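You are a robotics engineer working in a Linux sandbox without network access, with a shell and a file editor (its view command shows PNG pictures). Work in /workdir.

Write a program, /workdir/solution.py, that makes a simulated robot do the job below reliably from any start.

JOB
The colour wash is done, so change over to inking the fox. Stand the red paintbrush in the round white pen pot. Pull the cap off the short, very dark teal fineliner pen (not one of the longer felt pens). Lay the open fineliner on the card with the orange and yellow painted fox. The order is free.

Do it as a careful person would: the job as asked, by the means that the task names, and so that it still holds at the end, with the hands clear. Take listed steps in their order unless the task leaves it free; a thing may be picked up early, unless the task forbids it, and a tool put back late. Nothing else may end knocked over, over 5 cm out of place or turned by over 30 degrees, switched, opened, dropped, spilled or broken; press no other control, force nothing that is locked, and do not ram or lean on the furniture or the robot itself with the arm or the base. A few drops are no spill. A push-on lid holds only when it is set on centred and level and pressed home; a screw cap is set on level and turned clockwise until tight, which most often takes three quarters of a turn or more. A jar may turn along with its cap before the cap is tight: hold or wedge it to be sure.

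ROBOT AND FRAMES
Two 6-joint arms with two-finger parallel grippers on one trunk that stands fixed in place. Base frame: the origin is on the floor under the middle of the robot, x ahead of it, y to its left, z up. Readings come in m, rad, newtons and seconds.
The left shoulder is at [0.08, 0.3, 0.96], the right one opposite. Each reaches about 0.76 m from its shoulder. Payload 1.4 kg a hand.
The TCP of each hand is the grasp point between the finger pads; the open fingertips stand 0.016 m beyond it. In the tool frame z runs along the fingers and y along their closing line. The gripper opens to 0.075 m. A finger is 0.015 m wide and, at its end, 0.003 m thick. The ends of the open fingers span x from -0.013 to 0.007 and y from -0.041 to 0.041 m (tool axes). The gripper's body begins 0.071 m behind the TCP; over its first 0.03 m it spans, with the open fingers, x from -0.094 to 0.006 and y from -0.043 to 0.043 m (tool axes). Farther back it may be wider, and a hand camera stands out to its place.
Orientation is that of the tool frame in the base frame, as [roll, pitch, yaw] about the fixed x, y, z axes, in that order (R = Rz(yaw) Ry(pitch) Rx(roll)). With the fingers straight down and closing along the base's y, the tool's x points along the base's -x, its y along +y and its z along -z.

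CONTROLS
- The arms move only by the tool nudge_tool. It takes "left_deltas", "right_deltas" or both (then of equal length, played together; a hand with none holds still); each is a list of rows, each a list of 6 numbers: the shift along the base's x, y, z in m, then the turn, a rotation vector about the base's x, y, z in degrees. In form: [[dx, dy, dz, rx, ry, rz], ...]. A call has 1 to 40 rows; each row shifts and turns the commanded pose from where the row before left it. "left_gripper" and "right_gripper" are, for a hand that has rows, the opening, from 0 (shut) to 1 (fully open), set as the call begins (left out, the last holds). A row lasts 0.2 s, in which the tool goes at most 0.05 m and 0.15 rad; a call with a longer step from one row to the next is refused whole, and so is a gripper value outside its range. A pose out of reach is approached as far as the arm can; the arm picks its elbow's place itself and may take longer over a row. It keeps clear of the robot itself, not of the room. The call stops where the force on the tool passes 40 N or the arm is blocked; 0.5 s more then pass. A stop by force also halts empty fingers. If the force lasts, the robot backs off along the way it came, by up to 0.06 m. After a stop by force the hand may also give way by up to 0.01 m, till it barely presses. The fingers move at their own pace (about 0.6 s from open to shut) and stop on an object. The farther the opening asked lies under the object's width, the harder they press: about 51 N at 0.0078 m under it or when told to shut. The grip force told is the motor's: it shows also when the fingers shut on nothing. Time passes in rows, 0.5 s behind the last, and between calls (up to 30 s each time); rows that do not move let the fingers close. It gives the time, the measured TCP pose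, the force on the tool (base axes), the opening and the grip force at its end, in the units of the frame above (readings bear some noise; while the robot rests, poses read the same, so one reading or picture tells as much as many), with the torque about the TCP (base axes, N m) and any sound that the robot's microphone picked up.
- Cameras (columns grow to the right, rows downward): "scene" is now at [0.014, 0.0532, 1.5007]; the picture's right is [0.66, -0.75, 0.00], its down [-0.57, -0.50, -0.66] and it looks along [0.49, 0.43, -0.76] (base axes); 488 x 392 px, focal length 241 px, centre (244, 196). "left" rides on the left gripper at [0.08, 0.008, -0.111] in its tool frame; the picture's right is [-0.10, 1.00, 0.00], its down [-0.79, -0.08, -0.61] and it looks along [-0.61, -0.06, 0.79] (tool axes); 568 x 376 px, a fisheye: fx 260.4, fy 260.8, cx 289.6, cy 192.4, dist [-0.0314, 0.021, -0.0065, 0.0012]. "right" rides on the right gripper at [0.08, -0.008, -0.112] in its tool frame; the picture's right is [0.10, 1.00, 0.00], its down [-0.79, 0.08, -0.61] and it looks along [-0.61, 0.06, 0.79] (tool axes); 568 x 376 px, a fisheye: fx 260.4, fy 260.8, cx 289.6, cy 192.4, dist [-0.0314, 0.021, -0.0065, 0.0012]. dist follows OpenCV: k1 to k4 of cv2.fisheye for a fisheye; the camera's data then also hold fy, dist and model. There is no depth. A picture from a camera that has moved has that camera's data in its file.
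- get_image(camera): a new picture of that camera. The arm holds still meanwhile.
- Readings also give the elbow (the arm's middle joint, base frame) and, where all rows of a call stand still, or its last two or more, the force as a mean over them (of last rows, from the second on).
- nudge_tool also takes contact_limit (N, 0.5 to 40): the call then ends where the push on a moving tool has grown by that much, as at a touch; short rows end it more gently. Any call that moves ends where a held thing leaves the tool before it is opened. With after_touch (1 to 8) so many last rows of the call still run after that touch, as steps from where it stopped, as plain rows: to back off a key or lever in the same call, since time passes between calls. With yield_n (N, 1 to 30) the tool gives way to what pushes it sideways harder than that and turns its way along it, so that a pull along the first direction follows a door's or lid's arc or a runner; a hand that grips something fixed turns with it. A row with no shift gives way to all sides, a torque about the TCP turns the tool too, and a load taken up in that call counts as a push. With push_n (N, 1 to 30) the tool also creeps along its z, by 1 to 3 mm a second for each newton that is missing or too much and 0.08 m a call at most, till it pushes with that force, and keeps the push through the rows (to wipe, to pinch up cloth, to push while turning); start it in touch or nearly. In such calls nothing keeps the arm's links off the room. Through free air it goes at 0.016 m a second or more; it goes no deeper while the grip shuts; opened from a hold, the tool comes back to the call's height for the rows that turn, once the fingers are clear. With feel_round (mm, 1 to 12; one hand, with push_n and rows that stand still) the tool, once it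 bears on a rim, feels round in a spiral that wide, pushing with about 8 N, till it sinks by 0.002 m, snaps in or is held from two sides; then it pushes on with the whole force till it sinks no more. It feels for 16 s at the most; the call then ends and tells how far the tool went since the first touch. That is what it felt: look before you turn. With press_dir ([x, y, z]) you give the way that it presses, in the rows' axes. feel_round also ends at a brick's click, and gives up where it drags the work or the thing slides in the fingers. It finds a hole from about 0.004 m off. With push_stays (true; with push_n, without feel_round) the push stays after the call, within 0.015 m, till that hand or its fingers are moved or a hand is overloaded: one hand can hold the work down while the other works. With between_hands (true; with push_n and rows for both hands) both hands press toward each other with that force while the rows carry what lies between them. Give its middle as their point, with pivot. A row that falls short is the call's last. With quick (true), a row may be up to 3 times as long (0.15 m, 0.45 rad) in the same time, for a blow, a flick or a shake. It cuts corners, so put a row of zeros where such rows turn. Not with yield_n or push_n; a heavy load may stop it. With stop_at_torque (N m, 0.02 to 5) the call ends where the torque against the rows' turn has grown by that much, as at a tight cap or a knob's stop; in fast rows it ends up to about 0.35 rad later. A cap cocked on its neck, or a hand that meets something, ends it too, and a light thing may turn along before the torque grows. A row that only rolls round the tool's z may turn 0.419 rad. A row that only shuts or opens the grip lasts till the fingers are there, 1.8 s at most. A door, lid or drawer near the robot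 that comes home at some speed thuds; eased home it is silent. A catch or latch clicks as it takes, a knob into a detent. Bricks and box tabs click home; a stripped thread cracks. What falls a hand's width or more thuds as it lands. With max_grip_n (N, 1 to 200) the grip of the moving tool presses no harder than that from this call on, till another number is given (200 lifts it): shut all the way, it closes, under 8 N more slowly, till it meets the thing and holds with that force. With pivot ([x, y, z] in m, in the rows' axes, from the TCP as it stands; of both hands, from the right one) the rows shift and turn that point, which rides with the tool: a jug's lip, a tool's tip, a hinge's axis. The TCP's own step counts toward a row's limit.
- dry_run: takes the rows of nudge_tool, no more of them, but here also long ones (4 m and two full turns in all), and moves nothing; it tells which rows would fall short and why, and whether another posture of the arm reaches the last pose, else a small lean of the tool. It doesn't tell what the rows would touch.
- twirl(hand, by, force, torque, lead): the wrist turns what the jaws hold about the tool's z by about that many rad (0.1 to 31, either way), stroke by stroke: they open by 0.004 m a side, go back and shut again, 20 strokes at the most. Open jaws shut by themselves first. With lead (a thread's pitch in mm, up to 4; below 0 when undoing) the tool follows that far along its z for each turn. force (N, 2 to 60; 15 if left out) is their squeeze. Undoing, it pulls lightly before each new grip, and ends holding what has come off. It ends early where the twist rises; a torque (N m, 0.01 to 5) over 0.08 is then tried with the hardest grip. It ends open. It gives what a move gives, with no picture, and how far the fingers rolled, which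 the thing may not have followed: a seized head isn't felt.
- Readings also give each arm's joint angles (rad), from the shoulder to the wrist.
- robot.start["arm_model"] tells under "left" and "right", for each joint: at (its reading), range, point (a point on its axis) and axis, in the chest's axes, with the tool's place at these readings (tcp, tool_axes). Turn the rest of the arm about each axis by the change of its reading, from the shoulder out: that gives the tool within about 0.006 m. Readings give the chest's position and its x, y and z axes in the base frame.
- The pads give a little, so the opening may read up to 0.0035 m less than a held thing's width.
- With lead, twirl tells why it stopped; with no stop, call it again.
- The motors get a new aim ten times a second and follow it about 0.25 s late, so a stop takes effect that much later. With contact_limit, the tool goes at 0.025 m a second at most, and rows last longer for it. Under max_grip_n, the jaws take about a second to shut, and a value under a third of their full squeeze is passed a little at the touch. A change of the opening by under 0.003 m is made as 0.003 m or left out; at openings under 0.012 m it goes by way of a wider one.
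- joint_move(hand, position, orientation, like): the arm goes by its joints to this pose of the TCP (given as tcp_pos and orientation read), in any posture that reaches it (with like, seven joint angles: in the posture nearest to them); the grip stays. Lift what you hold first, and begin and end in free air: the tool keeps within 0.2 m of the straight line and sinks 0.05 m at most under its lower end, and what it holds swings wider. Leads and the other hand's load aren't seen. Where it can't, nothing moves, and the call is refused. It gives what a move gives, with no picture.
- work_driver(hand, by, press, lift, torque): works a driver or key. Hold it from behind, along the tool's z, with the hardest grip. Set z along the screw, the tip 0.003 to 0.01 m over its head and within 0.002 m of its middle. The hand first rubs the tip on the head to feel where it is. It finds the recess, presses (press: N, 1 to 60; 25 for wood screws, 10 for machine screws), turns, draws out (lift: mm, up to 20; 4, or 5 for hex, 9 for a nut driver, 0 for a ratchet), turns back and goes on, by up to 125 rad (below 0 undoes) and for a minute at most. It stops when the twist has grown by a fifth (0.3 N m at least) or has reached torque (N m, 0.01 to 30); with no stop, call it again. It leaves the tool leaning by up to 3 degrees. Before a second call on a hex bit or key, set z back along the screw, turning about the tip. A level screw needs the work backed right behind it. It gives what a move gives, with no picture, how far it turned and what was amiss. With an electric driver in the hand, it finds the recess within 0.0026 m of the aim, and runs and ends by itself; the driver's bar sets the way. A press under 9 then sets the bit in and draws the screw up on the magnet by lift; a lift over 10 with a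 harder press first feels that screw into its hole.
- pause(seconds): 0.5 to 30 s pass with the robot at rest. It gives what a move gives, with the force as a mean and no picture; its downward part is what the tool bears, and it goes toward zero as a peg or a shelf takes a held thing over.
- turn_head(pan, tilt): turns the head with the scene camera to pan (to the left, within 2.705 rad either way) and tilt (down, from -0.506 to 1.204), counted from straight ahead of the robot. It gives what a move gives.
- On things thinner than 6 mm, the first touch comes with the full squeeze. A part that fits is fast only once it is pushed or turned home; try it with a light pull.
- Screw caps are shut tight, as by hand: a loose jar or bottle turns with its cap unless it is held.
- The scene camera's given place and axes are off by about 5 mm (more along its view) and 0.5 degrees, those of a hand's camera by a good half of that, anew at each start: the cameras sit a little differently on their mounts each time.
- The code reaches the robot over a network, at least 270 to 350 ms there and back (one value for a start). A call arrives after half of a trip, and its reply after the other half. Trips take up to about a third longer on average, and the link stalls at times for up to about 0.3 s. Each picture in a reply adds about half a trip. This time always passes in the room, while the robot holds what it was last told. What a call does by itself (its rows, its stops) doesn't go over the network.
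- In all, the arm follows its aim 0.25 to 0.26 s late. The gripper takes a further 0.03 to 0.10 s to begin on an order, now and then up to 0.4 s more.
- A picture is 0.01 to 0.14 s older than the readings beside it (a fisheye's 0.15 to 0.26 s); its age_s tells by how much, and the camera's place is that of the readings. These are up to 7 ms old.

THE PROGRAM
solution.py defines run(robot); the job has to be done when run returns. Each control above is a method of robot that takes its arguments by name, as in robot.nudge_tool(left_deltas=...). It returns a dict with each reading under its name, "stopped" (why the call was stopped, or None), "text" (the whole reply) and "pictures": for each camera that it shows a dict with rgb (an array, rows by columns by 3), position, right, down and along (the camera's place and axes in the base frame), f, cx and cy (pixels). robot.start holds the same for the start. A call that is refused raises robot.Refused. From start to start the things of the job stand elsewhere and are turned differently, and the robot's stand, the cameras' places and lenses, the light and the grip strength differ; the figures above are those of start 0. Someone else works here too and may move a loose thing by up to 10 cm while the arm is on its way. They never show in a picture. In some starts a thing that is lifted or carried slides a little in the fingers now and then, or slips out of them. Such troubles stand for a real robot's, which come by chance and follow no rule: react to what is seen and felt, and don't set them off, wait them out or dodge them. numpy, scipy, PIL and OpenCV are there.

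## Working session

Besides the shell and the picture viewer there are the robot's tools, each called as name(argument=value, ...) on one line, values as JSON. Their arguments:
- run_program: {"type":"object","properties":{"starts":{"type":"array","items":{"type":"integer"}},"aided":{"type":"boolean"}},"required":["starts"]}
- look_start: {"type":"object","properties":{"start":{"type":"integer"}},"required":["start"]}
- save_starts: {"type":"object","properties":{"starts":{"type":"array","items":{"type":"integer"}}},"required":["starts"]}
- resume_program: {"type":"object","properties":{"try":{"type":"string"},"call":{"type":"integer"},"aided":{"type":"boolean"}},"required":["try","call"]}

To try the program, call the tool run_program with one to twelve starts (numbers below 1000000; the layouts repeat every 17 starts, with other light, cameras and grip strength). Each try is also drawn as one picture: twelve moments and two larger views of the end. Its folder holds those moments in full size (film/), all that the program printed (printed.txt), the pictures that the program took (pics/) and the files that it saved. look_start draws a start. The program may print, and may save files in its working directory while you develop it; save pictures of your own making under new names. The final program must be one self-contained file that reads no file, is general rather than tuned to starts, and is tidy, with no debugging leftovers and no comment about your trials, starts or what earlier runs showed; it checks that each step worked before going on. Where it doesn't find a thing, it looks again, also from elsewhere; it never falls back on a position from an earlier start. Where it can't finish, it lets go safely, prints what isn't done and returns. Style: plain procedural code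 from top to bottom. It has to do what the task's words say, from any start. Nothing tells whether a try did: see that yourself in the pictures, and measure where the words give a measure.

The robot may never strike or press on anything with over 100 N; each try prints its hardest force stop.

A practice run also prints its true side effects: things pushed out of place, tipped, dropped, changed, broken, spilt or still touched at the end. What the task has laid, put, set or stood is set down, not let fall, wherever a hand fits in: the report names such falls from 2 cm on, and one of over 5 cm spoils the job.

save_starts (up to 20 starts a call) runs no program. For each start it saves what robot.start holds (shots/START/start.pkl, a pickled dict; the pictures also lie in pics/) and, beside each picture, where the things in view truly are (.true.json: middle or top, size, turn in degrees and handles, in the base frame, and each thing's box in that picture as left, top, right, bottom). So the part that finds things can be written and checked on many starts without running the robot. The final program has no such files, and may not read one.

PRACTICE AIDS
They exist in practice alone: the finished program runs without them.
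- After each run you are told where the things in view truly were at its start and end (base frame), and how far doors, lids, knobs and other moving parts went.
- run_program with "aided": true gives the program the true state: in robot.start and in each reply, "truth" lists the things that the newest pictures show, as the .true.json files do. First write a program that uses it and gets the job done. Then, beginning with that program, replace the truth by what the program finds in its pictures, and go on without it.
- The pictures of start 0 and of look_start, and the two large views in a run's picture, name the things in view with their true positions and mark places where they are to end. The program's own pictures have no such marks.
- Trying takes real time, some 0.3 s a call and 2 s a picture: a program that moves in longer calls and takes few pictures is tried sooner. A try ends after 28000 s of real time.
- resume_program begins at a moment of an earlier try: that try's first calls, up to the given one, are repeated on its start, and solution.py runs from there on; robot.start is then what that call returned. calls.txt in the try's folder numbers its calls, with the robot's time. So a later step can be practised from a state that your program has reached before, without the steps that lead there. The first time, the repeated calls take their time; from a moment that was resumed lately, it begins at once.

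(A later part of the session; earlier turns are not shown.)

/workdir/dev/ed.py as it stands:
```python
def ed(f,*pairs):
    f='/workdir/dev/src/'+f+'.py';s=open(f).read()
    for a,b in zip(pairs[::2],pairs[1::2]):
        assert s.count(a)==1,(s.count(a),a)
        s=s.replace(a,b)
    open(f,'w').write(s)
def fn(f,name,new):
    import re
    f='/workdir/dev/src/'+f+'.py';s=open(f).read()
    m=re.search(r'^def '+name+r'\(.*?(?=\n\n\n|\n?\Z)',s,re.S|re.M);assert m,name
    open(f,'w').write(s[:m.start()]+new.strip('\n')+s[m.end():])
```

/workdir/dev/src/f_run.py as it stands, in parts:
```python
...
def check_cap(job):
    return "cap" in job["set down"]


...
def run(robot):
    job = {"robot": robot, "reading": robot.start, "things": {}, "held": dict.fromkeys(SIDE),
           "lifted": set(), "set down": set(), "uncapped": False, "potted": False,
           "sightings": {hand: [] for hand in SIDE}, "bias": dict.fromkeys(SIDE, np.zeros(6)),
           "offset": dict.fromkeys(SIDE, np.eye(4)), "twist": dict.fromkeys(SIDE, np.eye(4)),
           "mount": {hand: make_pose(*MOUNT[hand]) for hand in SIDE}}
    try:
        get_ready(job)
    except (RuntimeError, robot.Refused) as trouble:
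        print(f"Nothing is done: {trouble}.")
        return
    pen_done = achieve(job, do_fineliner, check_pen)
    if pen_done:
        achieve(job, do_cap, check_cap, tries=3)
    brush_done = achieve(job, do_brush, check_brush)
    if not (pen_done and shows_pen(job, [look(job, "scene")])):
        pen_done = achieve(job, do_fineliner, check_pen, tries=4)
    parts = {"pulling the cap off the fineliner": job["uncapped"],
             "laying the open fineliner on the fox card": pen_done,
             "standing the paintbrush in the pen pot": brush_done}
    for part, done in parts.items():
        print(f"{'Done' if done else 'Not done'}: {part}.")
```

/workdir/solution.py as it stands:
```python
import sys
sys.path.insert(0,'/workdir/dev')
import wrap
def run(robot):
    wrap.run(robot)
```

View /workdir/runs/032_start3400/film.png

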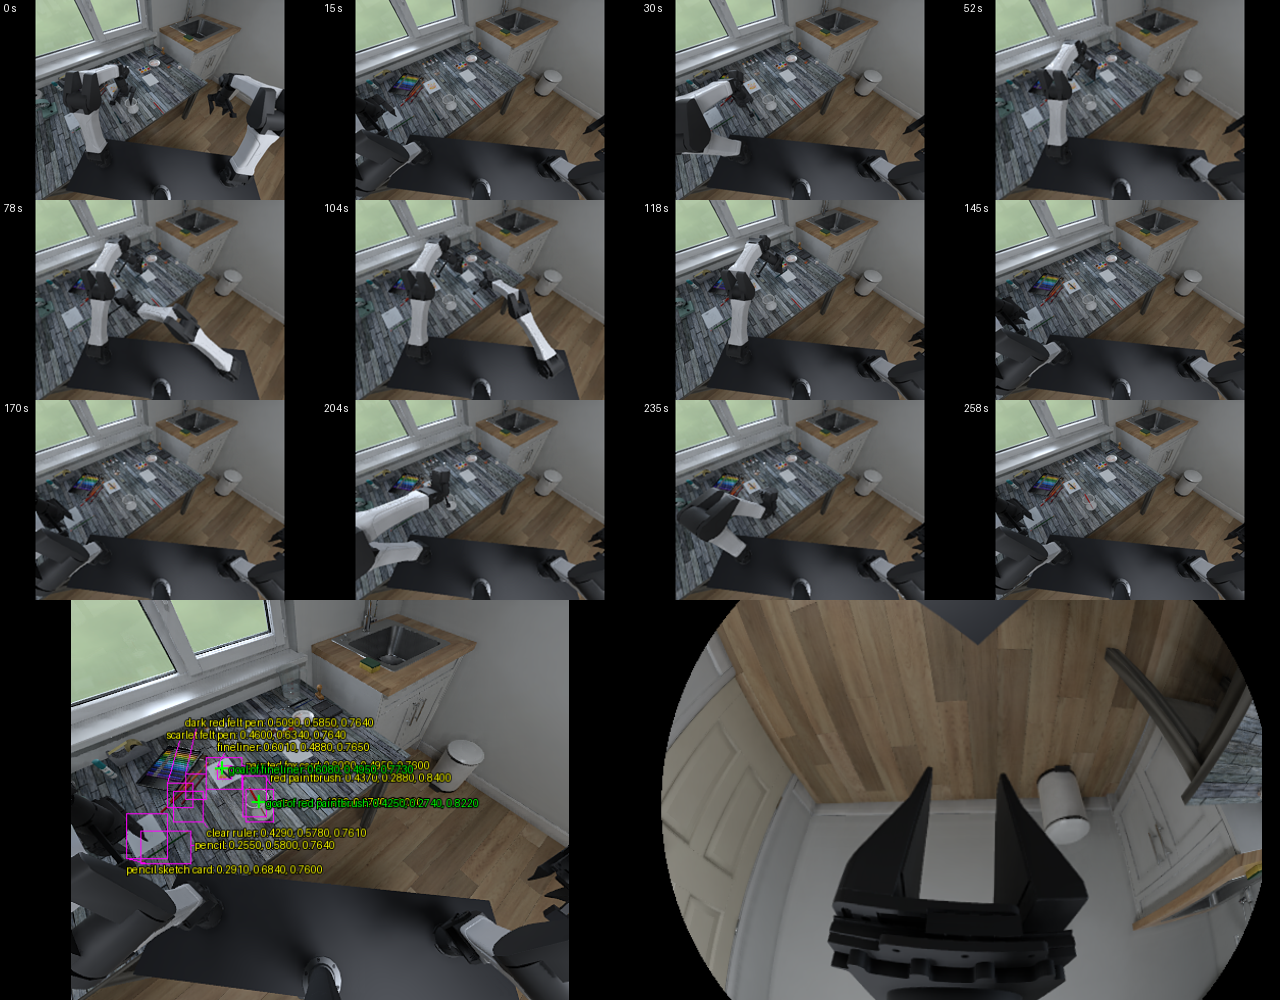

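```bash
cd /workdir/dev; python3 - <<'E'
from ed import *
ed('f_run', '''    parts = {"pulling the cap off the fineliner": job["uncapped"],
''', '''    parts = {"pulling the cap off the fineliner": job["uncapped"],
             "setting the cap down on the desk": check_cap(job),
''')
E
tail -12 src/f_run.py; cat src/a_geom.py
```

```text
    pen_done = achieve(job, do_fineliner, check_pen)
    if pen_done:
        achieve(job, do_cap, check_cap, tries=3)
    brush_done = achieve(job, do_brush, check_brush)
    if not (pen_done and shows_pen(job, [look(job, "scene")])):
        pen_done = achieve(job, do_fineliner, check_pen, tries=4)
    parts = {"pulling the cap off the fineliner": job["uncapped"],
             "setting the cap down on the desk": check_cap(job),
             "laying the open fineliner on the fox card": pen_done,
             "standing the paintbrush in the pen pot": brush_done}
    for part, done in parts.items():
        print(f"{'Done' if done else 'Not done'}: {part}.")
"""Uncap the fineliner, lay it on the fox card and stand the red paintbrush in the pen pot.

Poses are 4 x 4 matrices, or stacks of them. The scene camera's top view of the desk is the
common frame: each hand picture is matched to it, which tells where that hand truly is.
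A rod (pen, cap, brush) has its origin at its lead end (cap, nib, end of the handle), with x
pointing out of that end and, as it lies, z down.
"""
from functools import cache

import cv2
import numpy as np
from scipy.optimize import least_squares
from scipy.spatial.transform import Rotation

# The desk and the things on it, in m. A rod's profile: distances from its lead end, radii there.
DESK = 0.76
POT_RADIUS, POT_HEIGHT, POT_FLOOR = 0.04, 0.098, 0.005
CARD_HALF = np.array([0.074, 0.0525])
PROFILE = {
    "pen": ([0, 0.023, 0.024, 0.09, 0.1165], [0.005, 0.005, 0.0045, 0.0043, 0.0033]),
    "open pen": ([0, 0.005, 0.013, 0.014, 0.08, 0.107], [0.001, 0.0025, 0.0025, 0.0045, 0.0043, 0.0033]),
    "cap": ([0, 0.023], [0.0055, 0.0055]),
    "brush": ([0, 0.06, 0.1, 0.12, 0.135], [0.0022, 0.004, 0.0045, 0.0043, 0.0032]),
}
LENGTH = {"pen": 0.1165, "open pen": 0.107, "cap": 0.023, "brush": 0.184}
GRIP_AT = {"pen": 0.07, "open pen": 0.055, "cap": 0.011, "brush": 0.123}
ROD_RADIUS = 0.0047
NIB_THICKNESS, BARREL_THICKNESS, CAP_THICKNESS = 0.0062, 0.0087, 0.0105
TRAVEL_HEIGHT = DESK + POT_HEIGHT + 0.03

# The likeness from which a thing counts as seen: at a new place, and at the place where it was.
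SEEN = {"pen": 0.5, "open pen": 0.5, "cap": 0.6, "brush": 0.68, "pot": 0.6, "card": 0.6}
SEEN_AGAIN = {"pen": 0.15, "open pen": 0.15, "cap": 0.3, "brush": 0.4, "pot": 0.5, "card": 0.5}

# The robot. Joints: shoulder yaw and pitch, elbow, wrist pitch, yaw and roll.
SIDE = {"left": 1, "right": -1}
OTHER = {"left": "right", "right": "left"}
SHOULDER = {"left": np.array([0.06, 0.3, 0.96]), "right": np.array([0.06, -0.3, 0.96])}
JOINT_LOW = np.array([-2.0, -1.2, 0.5, -1.536, -1.3, -2.059])
JOINT_HIGH = np.array([2.0, 2.059, 2.9, 1.536, 1.3, 2.059])
STIFFNESS = np.array([80, 80, 80, 10, 10, 10])
WRIST = np.array([-0.044, 0, -0.1663])
PARKED = np.array([1.0, -0.4, 2.0, 1.2, 0, 0])
FULL_OPENING, PICK_OPENING, RELEASE_OPENING, EMPTY_OPENING = 0.075, 0.036, 0.018, 0.003
PINCH = 0.011
TOUCH_FORCE, PULL_STEP, HARDEST_PULL = 6, 4, 36
MOUNT = {"left": ([0.08, 0.0078, -0.1118], [-0.4964, -0.5477, 1.6019]),
         "right": ([0.08, -0.0078, -0.1118], [-0.5337, -0.4844, 1.4158])}
FINGER_OUTLINE = np.array([[-45.8, 2, -30], [-6, -0.2, 15], [5.4, 0, 15.2], [5.4, 2.7, 15.2],
                           [5.8, 7.3, -12.1], [5.9, 23.9, -52], [6, 24, -70], [-80, 0, -65]]) / 1000

# The top view of the desk.
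CELL = 0.002
MAP = np.stack(np.meshgrid(np.arange(0.1, 0.96, CELL), np.arange(-0.66, 0.8, CELL), [DESK],
                           indexing="ij"), -1)[:, :, 0]


# ---------------------------------------------------------------- geometry

def turn(axis, angle):
    i, j = {"x": (1, 2), "y": (2, 0), "z": (0, 1)}[axis]
    pose = np.tile(np.eye(4), np.shape(angle) + (1, 1))
    pose[..., i, i] = pose[..., j, j] = np.cos(angle)
    pose[..., j, i], pose[..., i, j] = np.sin(angle), -np.sin(angle)
    return pose


def shift(x=0, y=0, z=0):
    offset = np.stack(np.broadcast_arrays(x, y, z), -1)
    pose = np.tile(np.eye(4), offset.shape[:-1] + (1, 1))
    pose[..., :3, 3] = offset
    return pose


def make_pose(position, rotation_vector):
    pose = shift(*position)
    pose[:3, :3] = Rotation.from_rotvec(rotation_vector).as_matrix()
    return pose


def place(pose):
    return pose[..., :3, 3]


def transform(pose, points):
    return points @ np.swapaxes(pose[..., :3, :3], -1, -2) + place(pose)[..., None, :]


def norm(vectors):
    return np.linalg.norm(vectors, axis=-1)


def turn_between(start, end):
    return Rotation.from_matrix(end[..., :3, :3] @ np.swapaxes(start[..., :3, :3], -1, -2)).as_rotvec()


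def straight(start, end, count):
    way, spin = place(end) - place(start), turn_between(start, end)
    return np.array([make_pose(place(start) + way * s, spin * s) @ shift(*-place(start)) @ start
                     for s in np.linspace(0, 1, count + 1)])


def combinations(*values):
    return [grid.ravel() for grid in np.meshgrid(*values, indexing="ij")]


def lying(name, x, y, heading):
    """The pose of a thing on the desk with its middle at x, y."""
    if name not in LENGTH:
        return shift(x, y, DESK) @ turn("z", heading)
    return shift(x, y, DESK + ROD_RADIUS) @ turn("z", heading) @ turn("x", np.pi) @ shift(LENGTH[name] / 2)


def lying_under(name, pose):
    return lying(name, *middle(name, pose)[:2], heading_of(pose))


def middle(name, pose):
    return place(pose @ shift(-LENGTH.get(name, 0) / 2))


def along_rod(name, count):
    return np.linspace([0, 0, 0], [-LENGTH[name], 0, 0], count)


def heading_of(pose):
    return np.arctan2(pose[..., 1, 0], pose[..., 0, 0])


def end_for_end(name, pose):
    return pose @ shift(-LENGTH[name]) @ turn("z", np.pi)


def maximise(score, start, spans, steps=7, rounds=5):
    """Coarse-to-fine grid search; score takes one array per parameter."""
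    best, spans = np.array(start, float), np.array(spans, float)
    for _ in range(rounds):
        trials = combinations(*[b + np.linspace(-s, s, steps if s else 1) for b, s in zip(best, spans)])
        scores = score(*trials)
        best = np.array([values[scores.argmax()] for values in trials])
        spans *= max(3 / steps, 0.3)
    return best, scores.max()


# ---------------------------------------------------------------- the arms

def links(hand, joints):
    """The frames of shoulder, elbow, wrist and tool."""
    q = np.moveaxis(joints, -1, 0)
    shoulder = shift(*SHOULDER[hand]) @ turn("z", q[0]) @ shift(0.02) @ turn("y", q[1])
    elbow = shoulder @ shift(z=0.264) @ turn("y", q[2] - np.pi / 2)
    wrist = elbow @ shift(0.245, 0, 0.06) @ turn("y", q[3])
    tip = wrist @ shift(0.074) @ turn("z", q[4]) @ turn("x", q[5]) @ turn("y", np.pi / 2) @ shift(*-WRIST)
    return shoulder, elbow, wrist, tip


def joints_for(hand, pose):
    """The inverse of links. For a pose beyond reach the elbow comes out straight."""
    x, y, z = np.moveaxis(place(pose @ shift(*WRIST)) - SHOULDER[hand], -1, 0)
    yaw = np.arctan2(y, x)
    rest = turn("z", -yaw) @ pose @ turn("y", -np.pi / 2)
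    pitch = np.arctan2(-rest[..., 2, 0], rest[..., 0, 0])
    out, up = np.hypot(x, y) - 0.02 - 0.074 * np.cos(pitch), z + 0.074 * np.sin(pitch)
    upper, fore = 0.264, np.hypot(0.245, 0.06)
    bend = np.arccos(np.clip((out ** 2 + up ** 2 - upper ** 2 - fore ** 2) / (2 * upper * fore), -1, 1))
    shoulder = np.arctan2(out, up) - np.arctan2(fore * np.sin(bend), upper + fore * np.cos(bend))
    elbow = bend + np.arctan2(0.06, 0.245)
    return np.stack([yaw, shoulder, elbow, pitch - shoulder - elbow + np.pi / 2,
                     np.arcsin(np.clip(rest[..., 1, 0], -1, 1)), np.arctan2(-rest[..., 1, 2], rest[..., 1, 1])], -1)


def read_pose(job, hand):
    position, angles = job["reading"][hand + "_tcp_pos"], job["reading"][hand + "_orientation"]
    return make_pose(position, Rotation.from_euler("xyz", angles).as_rotvec())


def tool_at(job, hand, joints):
    """Where the tool truly is at these joint readings, by what the hand's pictures have told so far."""
    return job["offset"][hand] @ links(hand, joints + job["bias"][hand])[3] @ job["twist"][hand]


def tool(job, hand):
    return tool_at(job, hand, joints_for(hand, read_pose(job, hand)))


def solve(job, hand, pose):
    """The joint readings for true tool poses, and their distance from the limits (below 0: out of reach)."""
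    joints = joints_for(hand, np.linalg.inv(job["offset"][hand]) @ pose @ job["twist"][hand].T) - job["bias"][hand]
    return joints, np.minimum(joints - JOINT_LOW, JOINT_HIGH - joints).min(-1)


def calibrate(job, hand, true):
    """Fits the joints' offsets to all poses at which the tool was seen, and the rest to this newest one."""
    job["sightings"][hand].append((joints_for(hand, read_pose(job, hand)), true))
    joints, seen = map(np.array, zip(*job["sightings"][hand]))

    def misses(errors):
        model = shift(*errors[6:]) @ links(hand, joints + errors[:6])[3]
        return np.r_[place(model - seen).ravel() / 0.003, turn_between(model, seen).ravel() / 0.015,
                     errors / np.repeat([0.02, 0.05, 0.01], 3)]

    job["bias"][hand] = least_squares(misses, np.zeros(9)).x[:6]
    newest = links(hand, joints[-1] + job["bias"][hand])[3]
    job["offset"][hand] = shift(*place(true - newest))
    job["twist"][hand] = np.linalg.inv(job["offset"][hand] @ newest) @ true


def pulling(job, hand, poses, forces):
    """Where to aim the soft arm so that, held fast at these poses, it pulls with these forces and does not twist."""
    joints = solve(job, hand, poses)[0]
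    moved = tool_at(job, hand, joints[..., None, :] + 1e-4 * np.eye(7, 6)) @ shift(z=PINCH)
    levers = place(moved[..., :6, :, :] - moved[..., 6:, :, :]) / 1e-4
    return tool_at(job, hand, joints + (levers * forces[..., None, :]).sum(-1) / STIFFNESS)


def opening(job, hand):
    return job["reading"][hand + "_grip_width"]


def balls(job, hand, pose, width=None):
    """Centres and radii of balls that cover hand and arm at these tool poses."""
    half = (opening(job, hand) if width is None else width) / 2
    finger = [(2, 0, 11, 5), (0, 2, -6, 6), (-13, 2, -6, 6), (-2, 6, -28, 9), (-20, 6, -28, 9), (-38, 6, -28, 9),
              (-5, 12, -55, 13), (-30, 12, -55, 13), (-55, 12, -55, 13), (-80, 12, -60, 13)]
    parts = [(x, side * (y + 1000 * half), z, r) for x, y, z, r in finger for side in (-1, 1)]
    parts += [(x, y, -80, 15) for x in (-6, -31, -57, -82) for y in (-31, 0, 31)]
    parts += [(-44, 0, z, 33) for z in (-110, -140, -170, -200)]
    parts += [(x, 0, -119, 13) for x in (0, 20, 40, 60)] + [(86, 7 * SIDE[hand], -119, 19)]
    parts = np.array(parts) / 1000
    joints = solve(job, hand, pose)[0] + job["bias"][hand]
    shoulder, elbow, wrist, _ = [job["offset"][hand] @ frame for frame in links(hand, joints)]
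    centres = [transform(pose, parts[:, :3]),
               transform(wrist, np.array([[0.07, 0, 0.065], [0.03, 0, 0.065], [0, 0, 0]])),
               transform(elbow, np.array([[x, 0, 0.06] for x in (0.2, 0.16, 0.12, 0.07)] + [[0, 0, 0.01]])),
               transform(shoulder, np.array([[0, 0, z] for z in (0.2, 0.15, 0.1, 0.05, -0.01)]))]
    radii = [0.042, 0.042, 0.048, 0.04, 0.04, 0.04, 0.052, 0.062, 0.052, 0.042, 0.042, 0.045, 0.058]
    return np.concatenate(centres, -2), np.r_[parts[:, 3], radii]
```

```bash
cd /workdir/dev; cat src/b_vision.py
```

```text
# ---------------------------------------------------------------- pictures

def pixels(view, local):
    """Columns and rows of points given in the camera's own frame."""
    x, y, z = np.moveaxis(local.astype(np.float32), -1, 0)
    if view.get("model") == "fisheye":
        radius = np.hypot(x, y) + 1e-9
        angle = np.minimum(np.arctan2(radius, z), 1.7)
        scale = angle * np.polyval(np.float32([*view["dist"][::-1], 1]), angle ** 2) / radius
    else:
        scale = 1 / np.maximum(z, 1e-3)
    return np.stack([view["cx"] + view["f"] * scale * x, view["cy"] + view.get("fy", view["f"]) * scale * y], -1)


def project(view, points):
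    return pixels(view, (points - place(view["pose"])) @ view["pose"][:3, :3])


def sample(image, spots):
    flat = np.clip(spots, -9, 9999).astype(np.float32).reshape(-1, spots.shape[-2], 2)
    return cv2.remap(image, flat, None, cv2.INTER_LINEAR).reshape(spots.shape[:-1] + image.shape[2:])


def blur(image, sigma):
    return cv2.GaussianBlur(image.astype(np.float32), (0, 0), sigma)


def finger_outline(side, width):
    return (FINGER_OUTLINE + [0, width / 2, 0]) * [1, side, 1]


def fit_mount(hand, pictures, width):
    """The camera's pose on the tool, from where the edges of the dark fingers lie in its pictures."""
    nominal = make_pose(*MOUNT[hand])
    points, ahead = [], []
    for side in (-1, 1):
        corners = transform(np.linalg.inv(nominal), finger_outline(side, width))
        for i, first, last, count in ((0, 0, 0.9, 12), (2, 0.35, 0.65, 4), (3, 0.1, 0.85, 10), (4, 0.15, 0.9, 12)):
            for s in np.linspace(first, last, count):
                points.append(corners[i] + (corners[i + 1] - corners[i]) * s)
                ahead.append(corners[i] + (corners[i + 1] - corners[i]) * (s + 0.05 * side))
    points = np.array(points)
    along = pixels(pictures[0], np.array(ahead)) - pixels(pictures[0], points)
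    outward = 1.5 * along[:, ::-1] * [1, -1] / norm(along)[:, None]
    grey = blur(np.mean([picture["rgb"].mean(2) for picture in pictures], 0), 0.8)

    def contrast(*offset):
        spots = pixels(pictures[0], points - np.stack(offset, -1)[:, None])
        outside, inside = sample(grey, spots + outward), sample(grey, spots - outward)
        return ((outside - inside) / (outside + inside + 60)).mean(1)

    return nominal @ shift(*maximise(contrast, [0, 0, 0], [0.01, 0.01, 0.016], steps=21, rounds=3)[0])


def unhidden(job, view):
    """1 where the picture is not taken up by the robot or the edge of the lens."""
    free = np.pad(np.ones(np.subtract(view["rgb"].shape[:2], 4), np.uint8), 2)
    for hand in SIDE:
        if hand == view["camera"]:
            palm = np.stack(combinations([-0.094, 0.007], np.linspace(-0.047, 0.047, 7), [-0.062, -0.09, -0.13]), -1)
            for part in (finger_outline(-1, opening(job, hand)), finger_outline(1, opening(job, hand)), palm):
                outline = pixels(view, transform(np.linalg.inv(job["mount"][hand]), part))
                cv2.fillConvexPoly(free, cv2.convexHull(np.rint(outline).astype(np.int32)), 0)
            rows, columns = np.indices(free.shape)
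            free[np.hypot(columns - view["cx"], rows - view["cy"]) > 1.07 * view["f"]] = 0
            continue
        centres, radii = balls(job, hand, tool(job, hand))
        shell = np.stack(combinations(*[[-1, -0.4, 0.4, 1]] * 3), -1)
        for centre, radius in zip(centres, radii):
            if (centre - place(view["pose"])) @ view["pose"][:3, 2] > radius:
                outline = project(view, centre + radius * shell / norm(shell)[:, None])
                cv2.fillConvexPoly(free, cv2.convexHull(np.clip(outline, -3000, 3000).astype(np.int32)), 0)
    return free.astype(np.float32)


def add_layers(job, view):
    """Adds maps of how teal, red, orange, colourful and bright each pixel is against the grey desk."""
    free = view["free"] = unhidden(job, view)
    rgb = blur(view["rgb"], 0.5)
    spots = project(view, MAP[::8, ::8])
    shown = sample(blur(rgb, 2), spots)[sample(free, spots) > 0.99]
    greys = shown[(shown[:, 0] < 1.25 * shown[:, 2]) & (shown.mean(1) > 25)]
    r, g, b = np.moveaxis(rgb / (np.median(greys, 0) if len(greys) > 50 else np.median(rgb) + 1), -1, 0)
    low, high = np.minimum(np.minimum(r, g), b), np.maximum(np.maximum(r, g), b)
    view["teal"] = free * np.clip((np.minimum(g, b) - r) / (g + 0.15) / 0.28, -0.1, 1)
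    view["red"] = free * np.clip((r - g - np.abs(g - b)) / (r + 0.3) / 0.6, 0, 1)
    view["orange"] = free * np.clip((r - b) / (r + 0.3) / 0.3 - 0.4, 0, 1) * (r > 1.2)
    view["colour"] = free * np.clip((high - low) / (high + 0.3) / 0.3 - 0.6, 0, 1)
    view["bright"] = free * np.clip(np.log(high + 0.01) / 0.6, -0.3, 1.3)


def top_view(view):
    """The fine grain of the desk as this picture shows it from above, and where that is usable."""
    spots = project(view, MAP)
    footprint = norm(MAP - place(view["pose"])) ** 2 / (place(view["pose"])[2] - DESK) / view["f"]
    usable = (sample(view["free"], spots) > 0.99) & (footprint < (0.012 if view["camera"] == "scene" else 0.006))
    grey = np.log(sample(blur(view["rgb"].mean(2), 0.5), spots) + 10) * usable
    fine, coarse = [blur(grey, sigma) / (blur(usable, sigma) + 1e-4) for sigma in (1, 4)]
    return (fine - coarse) * usable, usable


def match_patches(job, view, half, reach):
    """Pairs of desk points: where this picture puts a patch of grain, and where the top view has it."""
    grain, usable = top_view(view)
    whole = cv2.blur((usable & job["mapped"]).astype(np.float32), (2 * half, 2 * half)) > 0.85
    pairs = []
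    for i, j in zip(*combinations(*[range(half, size - half, half) for size in grain.shape])):
        if not whole[i, j]:
            continue
        top, left = max(i - half - reach, 0), max(j - half - reach, 0)
        fit = cv2.matchTemplate(job["grain"][top:i + half + reach, left:j + half + reach],
                                grain[i - half:i + half, j - half:j + half], cv2.TM_CCOEFF_NORMED)
        a, b = np.unravel_index(fit.argmax(), fit.shape)
        if fit[a, b] > 0.45 and 0 < a < fit.shape[0] - 1 and 0 < b < fit.shape[1] - 1:
            da, db = [0.5 * (p - n) / (p + n - 2 * c - 1e-9) for p, c, n in (fit[a - 1:a + 2, b], fit[a, b - 1:b + 2])]
            moved = np.array([top + a + da + half - i, left + b + db + half - j, 0])
            pairs.append((MAP[i, j], MAP[i, j] + CELL * moved))
    return np.reshape(pairs, (-1, 2, 3))


def register(job, view, guess):
    """The camera's true pose from the desk's grain, or None if too little of it matches near this guess."""
    trial = dict(view, pose=guess)
    for half, reach in ((16, 18), (13, 5), (12, 3)):
        pairs = match_patches(job, trial, half, reach)
        if len(pairs) < 12:
            return None
        eye = place(trial["pose"])

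        def misses(change):
            rays, origin = Rotation.from_rotvec(change[3:]).apply(pairs[:, 0] - eye), eye + change[:3]
            hits = origin + rays * (DESK - origin[2]) / rays[:, 2:]
            return np.r_[(hits - pairs[:, 1])[:, :2].ravel() / CELL, 10 * change[:3], 2 * change[3:]]

        change = least_squares(misses, np.zeros(6), loss="soft_l1").x
        change = least_squares(misses, change, loss="cauchy", f_scale=0.4).x
        trial["pose"] = make_pose(eye + change[:3], change[3:]) @ shift(*-eye) @ trial["pose"]
    agreeing = norm(misses(change)[:-6].reshape(-1, 2)) < 0.7
    plausible = norm(place(trial["pose"] - guess)) < 0.05 and norm(turn_between(guess, trial["pose"])) < 0.2
    return trial["pose"] if plausible and agreeing.sum() >= 20 and agreeing.mean() > 0.5 else None


def make_view(job, camera, picture):
    view = dict(picture, camera=camera, sure=camera == "scene")
    if camera in SIDE:
        view["pose"] = tool(job, camera) @ job["mount"][camera]
    else:
        axes = np.column_stack([picture["right"], picture["down"], picture["along"]])
        view["pose"] = make_pose(picture["position"], Rotation.from_matrix(axes).as_rotvec())
    add_layers(job, view)
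    return view


def locate_hand(job, view):
    """Corrects the pose of a hand's picture, and with it where that hand is thought to be."""
    for tilt in np.r_[[[0, 0, 0]], 0.08 * np.eye(3), -0.08 * np.eye(3)]:
        pose = register(job, view, view["pose"] @ make_pose([0, 0, 0], tilt))
        if pose is not None:
            view.update(pose=pose, sure=True)
            calibrate(job, view["camera"], pose @ np.linalg.inv(job["mount"][view["camera"]]))
            return


def look(job, camera):
    view = make_view(job, camera, job["robot"].get_image(camera=camera)["pictures"][camera])
    if camera in SIDE:
        locate_hand(job, view)
    return view


def map_desk(job, view):
    """Keeps the top view, the room that each spot of bare desk has round it, and each spot's distance from the edge."""
    job["grain"], job["mapped"] = top_view(view)
    spots = project(view, MAP)
    r, _, b = np.moveaxis(sample(blur(view["rgb"], 2), spots) + 1, -1, 0)
    rough = blur(np.abs(job["grain"]), 5)
    grainy = job["mapped"] & (rough > 0.35 * np.percentile(rough[job["mapped"]], 75))
    warmth = np.log(r / b)
    bare = grainy & (warmth < np.percentile(warmth[grainy], 25) + 0.2) & (sample(view["colour"], spots) < 0.5)
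    bordered = np.pad(blur(bare, 1.5) > 0.5, 1).astype(np.uint8)
    job["room"] = cv2.distanceTransform(bordered, cv2.DIST_L2, 5)[1:-1, 1:-1] * CELL
    outline = cv2.convexHull(cv2.findNonZero(np.uint8(job["room"] > 0.04)))
    inner = cv2.fillConvexPoly(np.zeros(bare.shape, np.uint8), outline, 1)
    job["inland"] = cv2.distanceTransform(inner, cv2.DIST_L2, 5) * CELL + 0.04


def on_map(chart, points):
    return sample(chart, (np.atleast_2d(points)[..., 1::-1] - MAP[0, 0, 1::-1]) / CELL)


def room_at(job, points):
    return on_map(job["room"], points)


def edge_risk(job, points):
    """From 0 to nearly 1: how readily a thing that falls at these points would roll off the desk."""
    return np.maximum(1 - on_map(job["inland"], points) / 0.25, 0) ** 2


# ---------------------------------------------------------------- finding things

@cache
def template(name, most):
    """What a thing looks like: a layer, a weight, and points at which that layer is higher than at their partners.

    Of a rod, at most so much counts from its lead end on.
    """
    def points(x, y, z=0):
        return np.stack(np.broadcast_arrays(x, y, z), -1).reshape(-1, 3).astype(np.float32)

    def ring(radius, z):
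        angle = np.linspace(0, 2 * np.pi, 24, endpoint=False)[:, None]
        return points(np.cos(angle) * radius, np.sin(angle) * radius, z)

    def frame(*margins):
        s = np.linspace(-0.9, 0.9, 6)[:, None]
        return np.concatenate([np.r_[points(s, sides), points(sides, s)] * points(*(CARD_HALF + m)) for m in margins])

    sides = np.array([-1, 1])
    if name == "pot":
        rim = POT_HEIGHT - 0.002
        return [("bright", 1.2, ring([0.0385, 0.0385], rim), ring([0.032, 0.045], rim)),
                ("bright", 0.5, ring([0.018, 0.034], POT_FLOOR), ring([0.048, 0.054], POT_FLOOR)),
                ("colour", -1, ring(0.025, POT_FLOOR), None)]
    if name == "card":
        return [("bright", 1, frame(-0.003, -0.01), frame(0.003, 0.01))]
    if name == "fox":
        painting = points(*combinations(np.linspace(-0.045, 0.045, 19), np.linspace(-0.03, 0.03, 13)))
        return [("orange", 7, painting, None)]
    if name == "dark line":
        s = np.linspace(0.02, 0.1, 15)[:, None]
        return [("bright", 1, points(-s, 0.01 * sides), points(-s, 0 * sides))]
    layer, length = "red" if name == "brush" else "teal", min(PROFILE[name][0][-1], most)
    s, tips = np.linspace(0.002, length - 0.002, 20)[:, None], np.array([0.0015, 0.004, 0.009])
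    radius = np.interp(s, *PROFILE[name])
    terms = [(layer, 0.5, points(-s, (radius - 0.001) * sides), points(-s, (radius + 0.0012) * sides)),
             (layer, 0.5, points(-s, 0.001 * sides), points(-s, 0.012 * sides)),
             (layer, 0.15, points(-tips, 0), points(tips, 0)),
             (layer, -0.15, points(np.array([0.015, 0.025]), 0), None)]
    if length < most:
        terms += [(layer, 0.15, points(tips - length, 0), points(-tips - length, 0)),
                  (layer, -0.15, points(np.array([-0.015, -0.025]) - length, 0), None),
                  ("colour", -0.8, points(-s[::2], np.array([-0.03, -0.018, 0.018, 0.03])), None)]
    if name == "cap":
        terms += [(layer, -2, points(np.array([-0.027, -0.019, 0.019, 0.027]) - length / 2, 0), None)]
    return terms


def facing(view, name, poses):
    """Rod poses rolled to face the camera, and stretched by what the end faces add to the outline."""
    sight = np.einsum("...i,...ij->...j", place(poses) - place(view["pose"]), poses[..., :3, :3])
    bulge = PROFILE[name][1][0] * np.abs(sight[..., 0]) / np.maximum(norm(sight[..., 1:]), 0.02)
    rolled = poses @ turn("x", np.arctan2(-sight[..., 1], sight[..., 2])) @ shift(bulge)
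    rolled[..., :3, 0] *= 1 + 2 * bulge[..., None] / LENGTH[name]
    return rolled


def likeness(views, name, poses, most=np.inf):
    """How well the pictures agree with the thing being at each of these poses; about 1 at best."""
    total = 0
    for view in views:
        local = np.float32(np.linalg.inv(view["pose"]) @ (facing(view, name, poses) if name in PROFILE else poses))
        for layer, weight, points, partners in template(name, most):
            spots = pixels(view, transform(local, points))
            values, shown = sample(view[layer], spots), sample(view["free"], spots)
            if partners is not None:
                spots = pixels(view, transform(local, partners))
                values, shown = values - sample(view[layer], spots), shown * sample(view["free"], spots)
            total = total + weight * (values * shown).mean(-1) / np.maximum(shown.mean(-1), 0.5)
    return total / len(views)


def refine_lying(view, name, pose):
    """Score and best pose near this one. A rod is not slid along itself while its lead end is out of sight."""
    frame = shift(*middle(name, pose)[:2]) @ turn("z", heading_of(pose))

    def score(along, across, spin):
        poses = frame @ lying(name, along, across, spin)
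        hidden = 1 - sample(view["free"], project(view, place(poses))) if name in LENGTH else 0
        return likeness([view], name, poses) - 12 * hidden * np.abs(along)

    spans = {"pot": [0.008, 0.008, 0], "card": [0.024, 0.024, 0.2]}.get(name, [0.024, 0.005, 0.09])
    best, value = maximise(score, [0, 0, 0], spans)
    pose = frame @ lying(name, *best)
    return value * (min(likeness([view], "fox", pose), 1) if name == "card" else 1), pose


def candidates(view, name, near=None, within=0.16):
    """Places on the desk that look like the thing in this picture, as (score, pose), best first."""
    spots = project(view, MAP + [0, 0, 0.004])
    if name == "pot":
        angle = np.linspace(0, 2 * np.pi, 120)
        kernel = np.zeros((51, 51), np.float32)
        for radius, weight in ((0.0385, 1), (0.032, -0.5), (0.045, -0.5)):
            cells = np.rint(25 + radius / CELL * np.array([np.cos(angle), np.sin(angle)])).astype(int)
            np.add.at(kernel, tuple(cells), weight)
        hint = cv2.filter2D(sample(view["bright"], project(view, MAP + [0, 0, POT_HEIGHT])), -1, kernel)
    elif name == "card":
        hint = blur(sample(view["orange"], spots), 10) * blur(sample(view["bright"] - view["colour"], spots), 15)
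    else:
        layer = sample(view["red" if name == "brush" else "teal"], spots)
        hint = (blur(layer, 2) - blur(layer, 6)) * (1 - blur(sample(view["colour"], spots), 12))
    if near is not None:
        hint[norm(MAP[..., :2] - near[:2]) > within] = 0
    peaks = (hint == cv2.dilate(hint, np.ones((7, 7)))) & (hint > 0)
    seeds = MAP[peaks][np.argsort(-hint[peaks])[:60 if name in LENGTH and near is None else 12]]
    headings = [0] if name == "pot" else np.radians(np.arange(0, 180, 6))
    if name in LENGTH:
        slides = np.linspace(-0.36, 0.36, 4) * PROFILE[name][0][-1], [0]
    else:
        slides = [np.linspace(-0.03, 0.03, 7)] * 2
    heading, along, across = combinations(headings, *slides)
    dx, dy, _ = place(turn("z", heading) @ shift(along, across)).T
    rough = []
    for x, y, _ in seeds:
        poses = lying(name, x + dx, y + dy, heading)
        scores = likeness([view], name, poses)
        rough.append((scores.max(), poses[scores.argmax()]))
    found = []
    for _, pose in sorted(rough, key=lambda item: -item[0])[:10]:
        found.append(refine_lying(view, name, pose))
        if name in LENGTH:
            found.append(refine_lying(view, name, found[-1][1] @ shift(-PROFILE[name][0][-1]) @ turn("z", np.pi)))
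    distinct = []
    for score, pose in sorted(found, key=lambda item: -item[0]):
        if all(norm(middle(name, pose) - middle(name, kept)) > 0.06 for _, kept in distinct):
            distinct.append((score, pose))
    return distinct


def end_thickness(view, pen):
    """How thick the pen looks just behind its lead end: the cap is thickest, the nib thinnest."""
    grid = np.stack(combinations(-np.linspace(0.004, 0.011, 10), np.linspace(-0.01, 0.01, 101), [0]), -1)
    across = sample(view["teal"], project(view, transform(facing(view, "pen", pen), grid))).reshape(10, -1).mean(0)
    return 0.0002 * np.sum(across > across.min() + max(0.4 * np.ptp(across), 0.2))
```

```bash
cd /workdir/dev; cat src/c_motion.py src/d_find.py
```

```text
# ---------------------------------------------------------------- room to move

def body(job, hand, poses, width=None, load=None):
    """The balls of an arm together with those of its load, which is a name and a pose in the tool."""
    centres, radii = balls(job, hand, poses, width)
    if load is None:
        return centres, radii
    rod = transform(poses @ load[1], along_rod(load[0], 9))
    return np.concatenate([rod, centres], -2), np.r_[[ROD_RADIUS] * 9, radii]


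def gap_between(first, second):
    distances = norm(first[0][..., :, None, :] - second[0][..., None, :, :])
    return (distances - first[1][:, None] - second[1]).min((-1, -2))


def gap_to_other_arm(job, hand, centres, radii):
    other = OTHER[hand]
    gaps = np.full(centres.shape[:-2], np.inf)
    for centre, radius in zip(*body(job, other, tool(job, other), load=job["held"][other])):
        gaps = np.minimum(gaps, (norm(centres - centre) - radii).min(-1) - radius)
    return gaps


def gap_to_own_arm(centres, radii):
    """The least distance of hand and load from their own upper arm."""
    return gap_between((centres[..., :-13, :], radii[:-13]), (centres[..., -5:, :], radii[-5:]))


def gap_to_room(job, centres, radii):
    """The least distance to the desk, the pot and the robot's stand. Fingertips and load may touch the desk."""
    centres, radii = centres[..., :-2, :], radii[:-2]
    gaps = [centres[..., 2] - DESK + 0.04 * (radii < 0.01),
            norm(np.maximum(np.abs(centres - [0, 0, 0.45]) - [0.165, 0.42, 0.445], 0)),
            norm(centres[..., :2] - [-0.04, 0]) - 0.04]
    if "pot" in job["things"]:
        radius, height = (0.085, LENGTH["brush"]) if job["potted"] else (POT_RADIUS, POT_HEIGHT)
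        aside = norm(centres[..., :2] - place(job["things"]["pot"])[:2]) - radius
        gaps.append(np.hypot(np.maximum(aside, 0), np.maximum(centres[..., 2] - DESK - height, 0)))
    return (np.min(gaps, 0) - radii).min(-1)


def lowest(centres, radii):
    return (centres[..., :-2, 2] - radii[:-2]).min(-1)


def raised(job, hand, poses, load=None):
    """The poses straight above these at which hand and load would pass over the pot."""
    return shift(z=np.maximum(TRAVEL_HEIGHT - lowest(*body(job, hand, poses, load=load)), 0)) @ poses


def resting(poses, width):
    """These poses, lifted just so far that no fingertip is under the desk."""
    tips = np.stack(combinations([-0.001, 0.007], [-width / 2 - 0.002, width / 2 + 0.002], [0.016]), -1)
    return shift(z=np.maximum(DESK - transform(poses, tips)[..., 2].min(-1), 0)) @ poses


def tightness(margin, wanted):
    """A cost that is 0 from the wanted margin on, and infinite where none is left."""
    return np.where(margin > 0, np.maximum(wanted / np.maximum(margin, 1e-9) - 1, 0), np.inf)


def strain(job, hand, poses):
    joints, margin = solve(job, hand, poses)
    return 0.5 * tightness(margin, 0.3) + 0.2 * joints[..., 4] ** 2 + 0.05 * joints[..., 5] ** 2


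def cheapest(job, hand, poses, dislike, width, load=None, room=0.025):
    """Cost and index of the pose that is best reached from above; the cost is infinite if none is."""
    costs = dislike + strain(job, hand, poses)
    best = np.argsort(costs)[:400]
    above = raised(job, hand, poses[best], load)
    arm = body(job, hand, np.linspace(poses[best], above, 3), width, load)
    gaps = np.min([gap_to_room(job, *arm), gap_to_own_arm(*arm), gap_to_other_arm(job, hand, *arm) / 2], (0, 1))
    costs = costs[best] + tightness(gaps, room) + strain(job, hand, above)
    return costs.min(), best[costs.argmin()]


# ---------------------------------------------------------------- moving

def unload(job, hand):
    """Notes that the load is out of the hand, and most likely lies under it."""
    name, grip = job["held"][hand]
    job["held"][hand], job["things"][name] = None, lying_under(name, tool(job, hand) @ grip)


def nudge(job, paths, width=None, still=0, may_stop=False):
    """Runs hands along equally long paths of poses. Fails if a load leaves the fingers or the way is blocked."""
    rows = {hand: np.c_[np.diff(place(path), axis=0), np.degrees(turn_between(path[:-1], path[1:]))].tolist()
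            + [[0] * 6] * still for hand, path in paths.items()}
    grips = {hand + "_gripper": width / FULL_OPENING for hand in paths if width is not None}
    for first in range(0, max(map(len, rows.values())), 40):
        deltas = {hand + "_deltas": rows[hand][first:first + 40] for hand in rows}
        job["reading"] = job["robot"].nudge_tool(**deltas, **grips)
        for hand, load in job["held"].items():
            if load and opening(job, hand) < EMPTY_OPENING:
                unload(job, hand)
                raise RuntimeError(f"the {load[0]} has left the fingers")
        if job["reading"]["stopped"] and not may_stop:
            raise RuntimeError(f"the arm was stopped: {job['reading']['stopped']}")


def set_grip(job, hand, width):
    nudge(job, {hand: np.array([np.eye(4)] * 2)}, width, still=3)


def glide(job, hand, goal, step=0.02, **options):
    start = tool(job, hand)
    count = max(norm(place(goal - start)) / step, norm(turn_between(start, goal)) / 0.08)
    nudge(job, {hand: straight(start, goal, int(count) + 1)}, **options)


def settle(job, hand, goal, tolerance=0.003, step=0.02):
    """Glides to the goal and makes up for what friction and sag leave over, but does not force its way."""
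    allowance = norm(place(goal - tool(job, hand))) + 0.035
    for _ in range(6):
        now = tool(job, hand)
        miss = norm(place(goal - now))
        if allowance < 0 or (miss < tolerance and norm(turn_between(now, goal)) < 0.06):
            break
        allowance -= miss
        glide(job, hand, goal, step, still=1)


def touch_down(job, hand, goal, deeper=0):
    """Glides down to the goal and feels on down, until something bears the tool or it is that much deeper."""
    glide(job, hand, goal, step=0.004, still=1)
    for _ in range(4):
        above = place(tool(job, hand) - goal)[2] + deeper
        if above < 0.0005 or job["reading"][hand + "_contact_force"][2] > TOUCH_FORCE:
            break
        glide(job, hand, shift(z=-min(above + 0.002, 0.005)) @ tool(job, hand), step=0.004, still=1)


def rise(job, hand):
    """Lifts a low hand straight up, tilting it as far as its reach demands."""
    now, load = tool(job, hand), job["held"][hand]
    if lowest(*body(job, hand, now, load=load)) > TRAVEL_HEIGHT - 0.015:
        return
    outward = shift(*place(now)) @ turn("z", solve(job, hand, now)[0][0])
    tilts = np.radians(np.arange(-40, 41, 5))
    poses = raised(job, hand, outward @ turn("y", tilts) @ np.linalg.inv(outward) @ now, load)
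    costs = np.abs(tilts) + 10 * np.maximum(0.03 - solve(job, hand, poses)[1], 0)
    settle(job, hand, shift(z=0.005) @ poses[costs.argmin()], 0.018, step=0.015)


def travel(job, hand, goal, width=None):
    """Swings the arm by its joints to a pose above the pot's height, on the bow that has most room."""
    rise(job, hand)
    load, (first, last) = job["held"][hand], solve(job, hand, np.array([tool(job, hand), goal]))[0]
    if np.abs(last - first).max() < 0.06 and width is None:
        return

    def path(bows, count):
        s = np.linspace(0, 1, count + 1)[:, None]
        joints = first + (last - first) * s + 4 * s * (1 - s) * bows[..., None, :]
        return np.clip(joints, np.minimum(JOINT_LOW, first), np.maximum(JOINT_HIGH, first))

    yaws, pitches, bends = [-0.4, 0, 0.4], [-0.5, -0.25, -0.1, 0, 0.2], [-0.3, 0, 0.3]
    bows = np.stack(combinations(yaws, pitches, bends, bends, [0], [0]), -1)
    trials = tool_at(job, hand, path(bows, 16))
    arm = body(job, hand, trials, width, load)
    gaps = np.min([gap_to_room(job, *arm), gap_to_own_arm(*arm) + 0.025, gap_to_other_arm(job, hand, *arm)], 0)
    lengths = norm(np.diff(place(trials), axis=1))
    costs = 20 * np.maximum(0.045 - gaps, 0) + 10 * np.maximum(TRAVEL_HEIGHT - 0.005 - lowest(*arm), 0)
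    if load:
        costs += np.maximum(0.05 - room_at(job, place(trials)), 0)
    best = (costs.sum(1) + lengths.sum(1) + 0.2 * norm(bows)).argmin()
    if gaps[best].min() < min(gaps[best, 0], 0):
        raise RuntimeError("there is no free way for the arm")
    turns = norm(turn_between(trials[best, :-1], trials[best, 1:]))
    count = 16 * max(lengths[best].max() / 0.03, turns.max() / 0.12)
    nudge(job, {hand: links(hand, path(bows[best], int(count) + 1))[3]}, width, still=1)


def park(job, hand):
    """Folds an empty arm up at the robot's side, out of the way and out of the scene camera's view."""
    if job["held"][hand] is None:
        travel(job, hand, tool_at(job, hand, PARKED * [SIDE[hand], 1, 1, 1, 1, 1]))


# ---------------------------------------------------------------- looking for things

def spot(job, views, name, near=None):
    """Notes where a thing lies if these pictures show it near that point, or else at or near its last place."""
    found = []
    if near is None:
        near = middle(name, job["things"][name])
        stayed = [refine_lying(view, name, job["things"][name]) for view in views]
        found = [(1.25 * score, pose) for score, pose in stayed if score > SEEN_AGAIN[name]]
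    if not found or name not in LENGTH:
        found += [item for view in views for item in candidates(view, name, near) if item[0] > SEEN[name]]
    if found:
        job["things"][name] = max(found, key=lambda item: item[0])[1]
    return bool(found)


def plan_look(job, hand, point):
    """Cost and pose for pointing the fingers, and so the camera, at a point from a little way off.

    The hand stays high and in front of the robot, away from what stands round the desk's edge,
    and leaves the other arm room to come down.
    """
    shoulder = SHOULDER[hand]
    bearing = np.arctan2(point[1] - shoulder[1], point[0] - shoulder[0])
    swing, tilt, distance = combinations(np.radians([-40, -20, 0, 20, 40]), np.radians(np.arange(-10, 81, 10)),
                                         np.arange(0.15, 0.4, 0.03))
    poses = shift(*point) @ turn("z", bearing + swing) @ turn("y", np.pi - tilt) @ shift(z=-distance)
    centres, radii = body(job, hand, poses)
    ahead, aside, _ = ((place(np.array([poses, poses @ shift(*WRIST)])) - shoulder) * [1, SIDE[hand], 1]).T
    in_front = ((aside < 0.42 * ahead) & (np.hypot(ahead, aside) < 0.55)).all(1)
    allowed = in_front & (lowest(centres, radii) > TRAVEL_HEIGHT)
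    headroom = np.min([gap_to_other_arm(job, hand, centres + [0, 0, up], radii) for up in (0.07, 0.14)], 0)
    dislike = 12 * distance + np.abs(tilt) + np.abs(swing) + 3 * tightness(headroom, 0.08)
    cost, best = cheapest(job, hand, poses, np.where(allowed, dislike, np.inf), PICK_OPENING)
    return cost, poses[best]


def look_at(job, point, hands=SIDE):
    """A close picture of a point, taken by the empty hand that is best placed for it; in a list, or none."""
    plans = [(*plan_look(job, hand, point), hand) for hand in hands if job["held"][hand] is None]
    cost, pose, hand = min(plans, key=lambda plan: plan[0], default=(np.inf, None, None))
    if cost == np.inf:
        return []
    park(job, OTHER[hand])
    travel(job, hand, pose, PICK_OPENING)
    return [look(job, hand)]


def park_both(job):
    for hand in SIDE:
        park(job, hand)


def find(job, name):
    """Looks closely where the scene camera suggests the thing or it last was, then all over the desk.

    Gives the picture that shows it.
    """
    park_both(job)
    scene = look(job, "scene")
    guesses = [(score, middle(name, pose)) for score, pose in candidates(scene, name)[:3] if score > 0.1]
    if guesses and name not in LENGTH and spot(job, [scene], name, guesses[0][1]):
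        return scene
    if name in job["things"]:
        guesses.append((0.3, middle(name, job["things"][name])))
    likely = [point for _, point in sorted(guesses, key=lambda guess: -guess[0])]
    everywhere = MAP[80:340:80, 50::90].reshape(-1, 3)
    everywhere = sorted(everywhere[room_at(job, everywhere) > 0], key=lambda point: abs(point[1] - 0.1))
    for point in likely + everywhere:
        views = look_at(job, point)
        for score, pose in candidates(views[0], name, point)[:1] if views else []:
            if score > SEEN[name] / 2 and norm(middle(name, pose) - point) > 0.05:
                point = middle(name, pose)
                views = look_at(job, point)
        if spot(job, views, name, point):
            return views[0]
    raise LookupError(f"the {name} is nowhere to be seen")


def find_pen(job):
    """Finds the fineliner, tells its ends apart and gives its name: "pen" or "open pen"."""
    if not job["uncapped"]:
        view = find(job, "pen")
        poses = job["things"]["pen"], end_for_end("pen", job["things"]["pen"])
        thickness = [end_thickness(view, pose) for pose in poses]
        job["things"]["pen"] = job["things"]["open pen"] = poses[np.argmax(thickness)]
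        job["uncapped"] = "cap" in job["things"] and max(thickness) < CAP_THICKNESS and min(thickness) < NIB_THICKNESS
        if not job["uncapped"]:
            return "pen"
    find(job, "open pen")
    return "open pen"


def check_unmoved(job, views, name, by):
    """Looks at a thing again on the way to it, and fails if it is gone or has moved by more than that."""
    before = job["things"][name]
    if not spot(job, views, name):
        raise RuntimeError(f"the {name} is no longer where it was seen")
    if norm(place(job["things"][name] - before)) > by:
        raise RuntimeError(f"the {name} lies elsewhere now")


def measure_load(job, hand, views):
    """Notes how a held rod has slid or turned between the fingers, and gives the pose at which it is seen.

    Cameras other than the hand's own may see it a little off where the hand is thought to be.
    """
    name, grip = job["held"][hand]
    play = 0.012 * any(view["camera"] != hand for view in views)
    jutting = GRIP_AT[name] - 0.015 if grip[0, 0] > 0 else np.inf

    def slid(along, angle, aside=0, depth=0):
        return shift(0, aside, PINCH + depth) @ turn("y", angle) @ shift(z=-PINCH) @ grip @ shift(along)

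    def score(along, angle, aside, depth):
        own, other = tool(job, hand) @ slid(along, angle), tool(job, hand) @ slid(along, angle, aside, depth)
        fit = sum(likeness([view], name, own if view["camera"] == hand else other, jutting) for view in views)
        return fit - 5 * np.abs(along) - 0.5 * np.abs(angle) - 600 * (aside ** 2 + depth ** 2)

    best, _ = maximise(score, [0, 0, 0, 0], [0, 0.5, play, play], steps=15, rounds=1)
    best, _ = maximise(score, best, [0.03, 0.4, 0, 0], steps=31, rounds=1)
    best, value = maximise(score, best, [0.006, 0.08, play / 3, play / 3], steps=7, rounds=3)
    best = best if value > 0.1 else np.zeros(4)
    if all(view["sure"] or view["camera"] == hand for view in views):
        job["held"][hand] = name, slid(*best[:2])
    return tool(job, hand) @ slid(*best)
```

```bash
cd /workdir; grep -c "setting the cap down" dev/src/f_run.py; cat dev/src/*.py > solution.py; awk 'length>120' solution.py; python3 -c "
import ast,sys
src=open('solution.py').read(); ast.parse(src); import solution; print('ok', len(src.splitlines()))"; grep -n "open(\|import \|truth\|pickle" solution.py; cp solution.py dev/cand033.py
```

```text
1
ok 1336
8:from functools import cache
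10:import cv2
11:import numpy as np
12:from scipy.optimize import least_squares
13:from scipy.spatial.transform import Rotation
```

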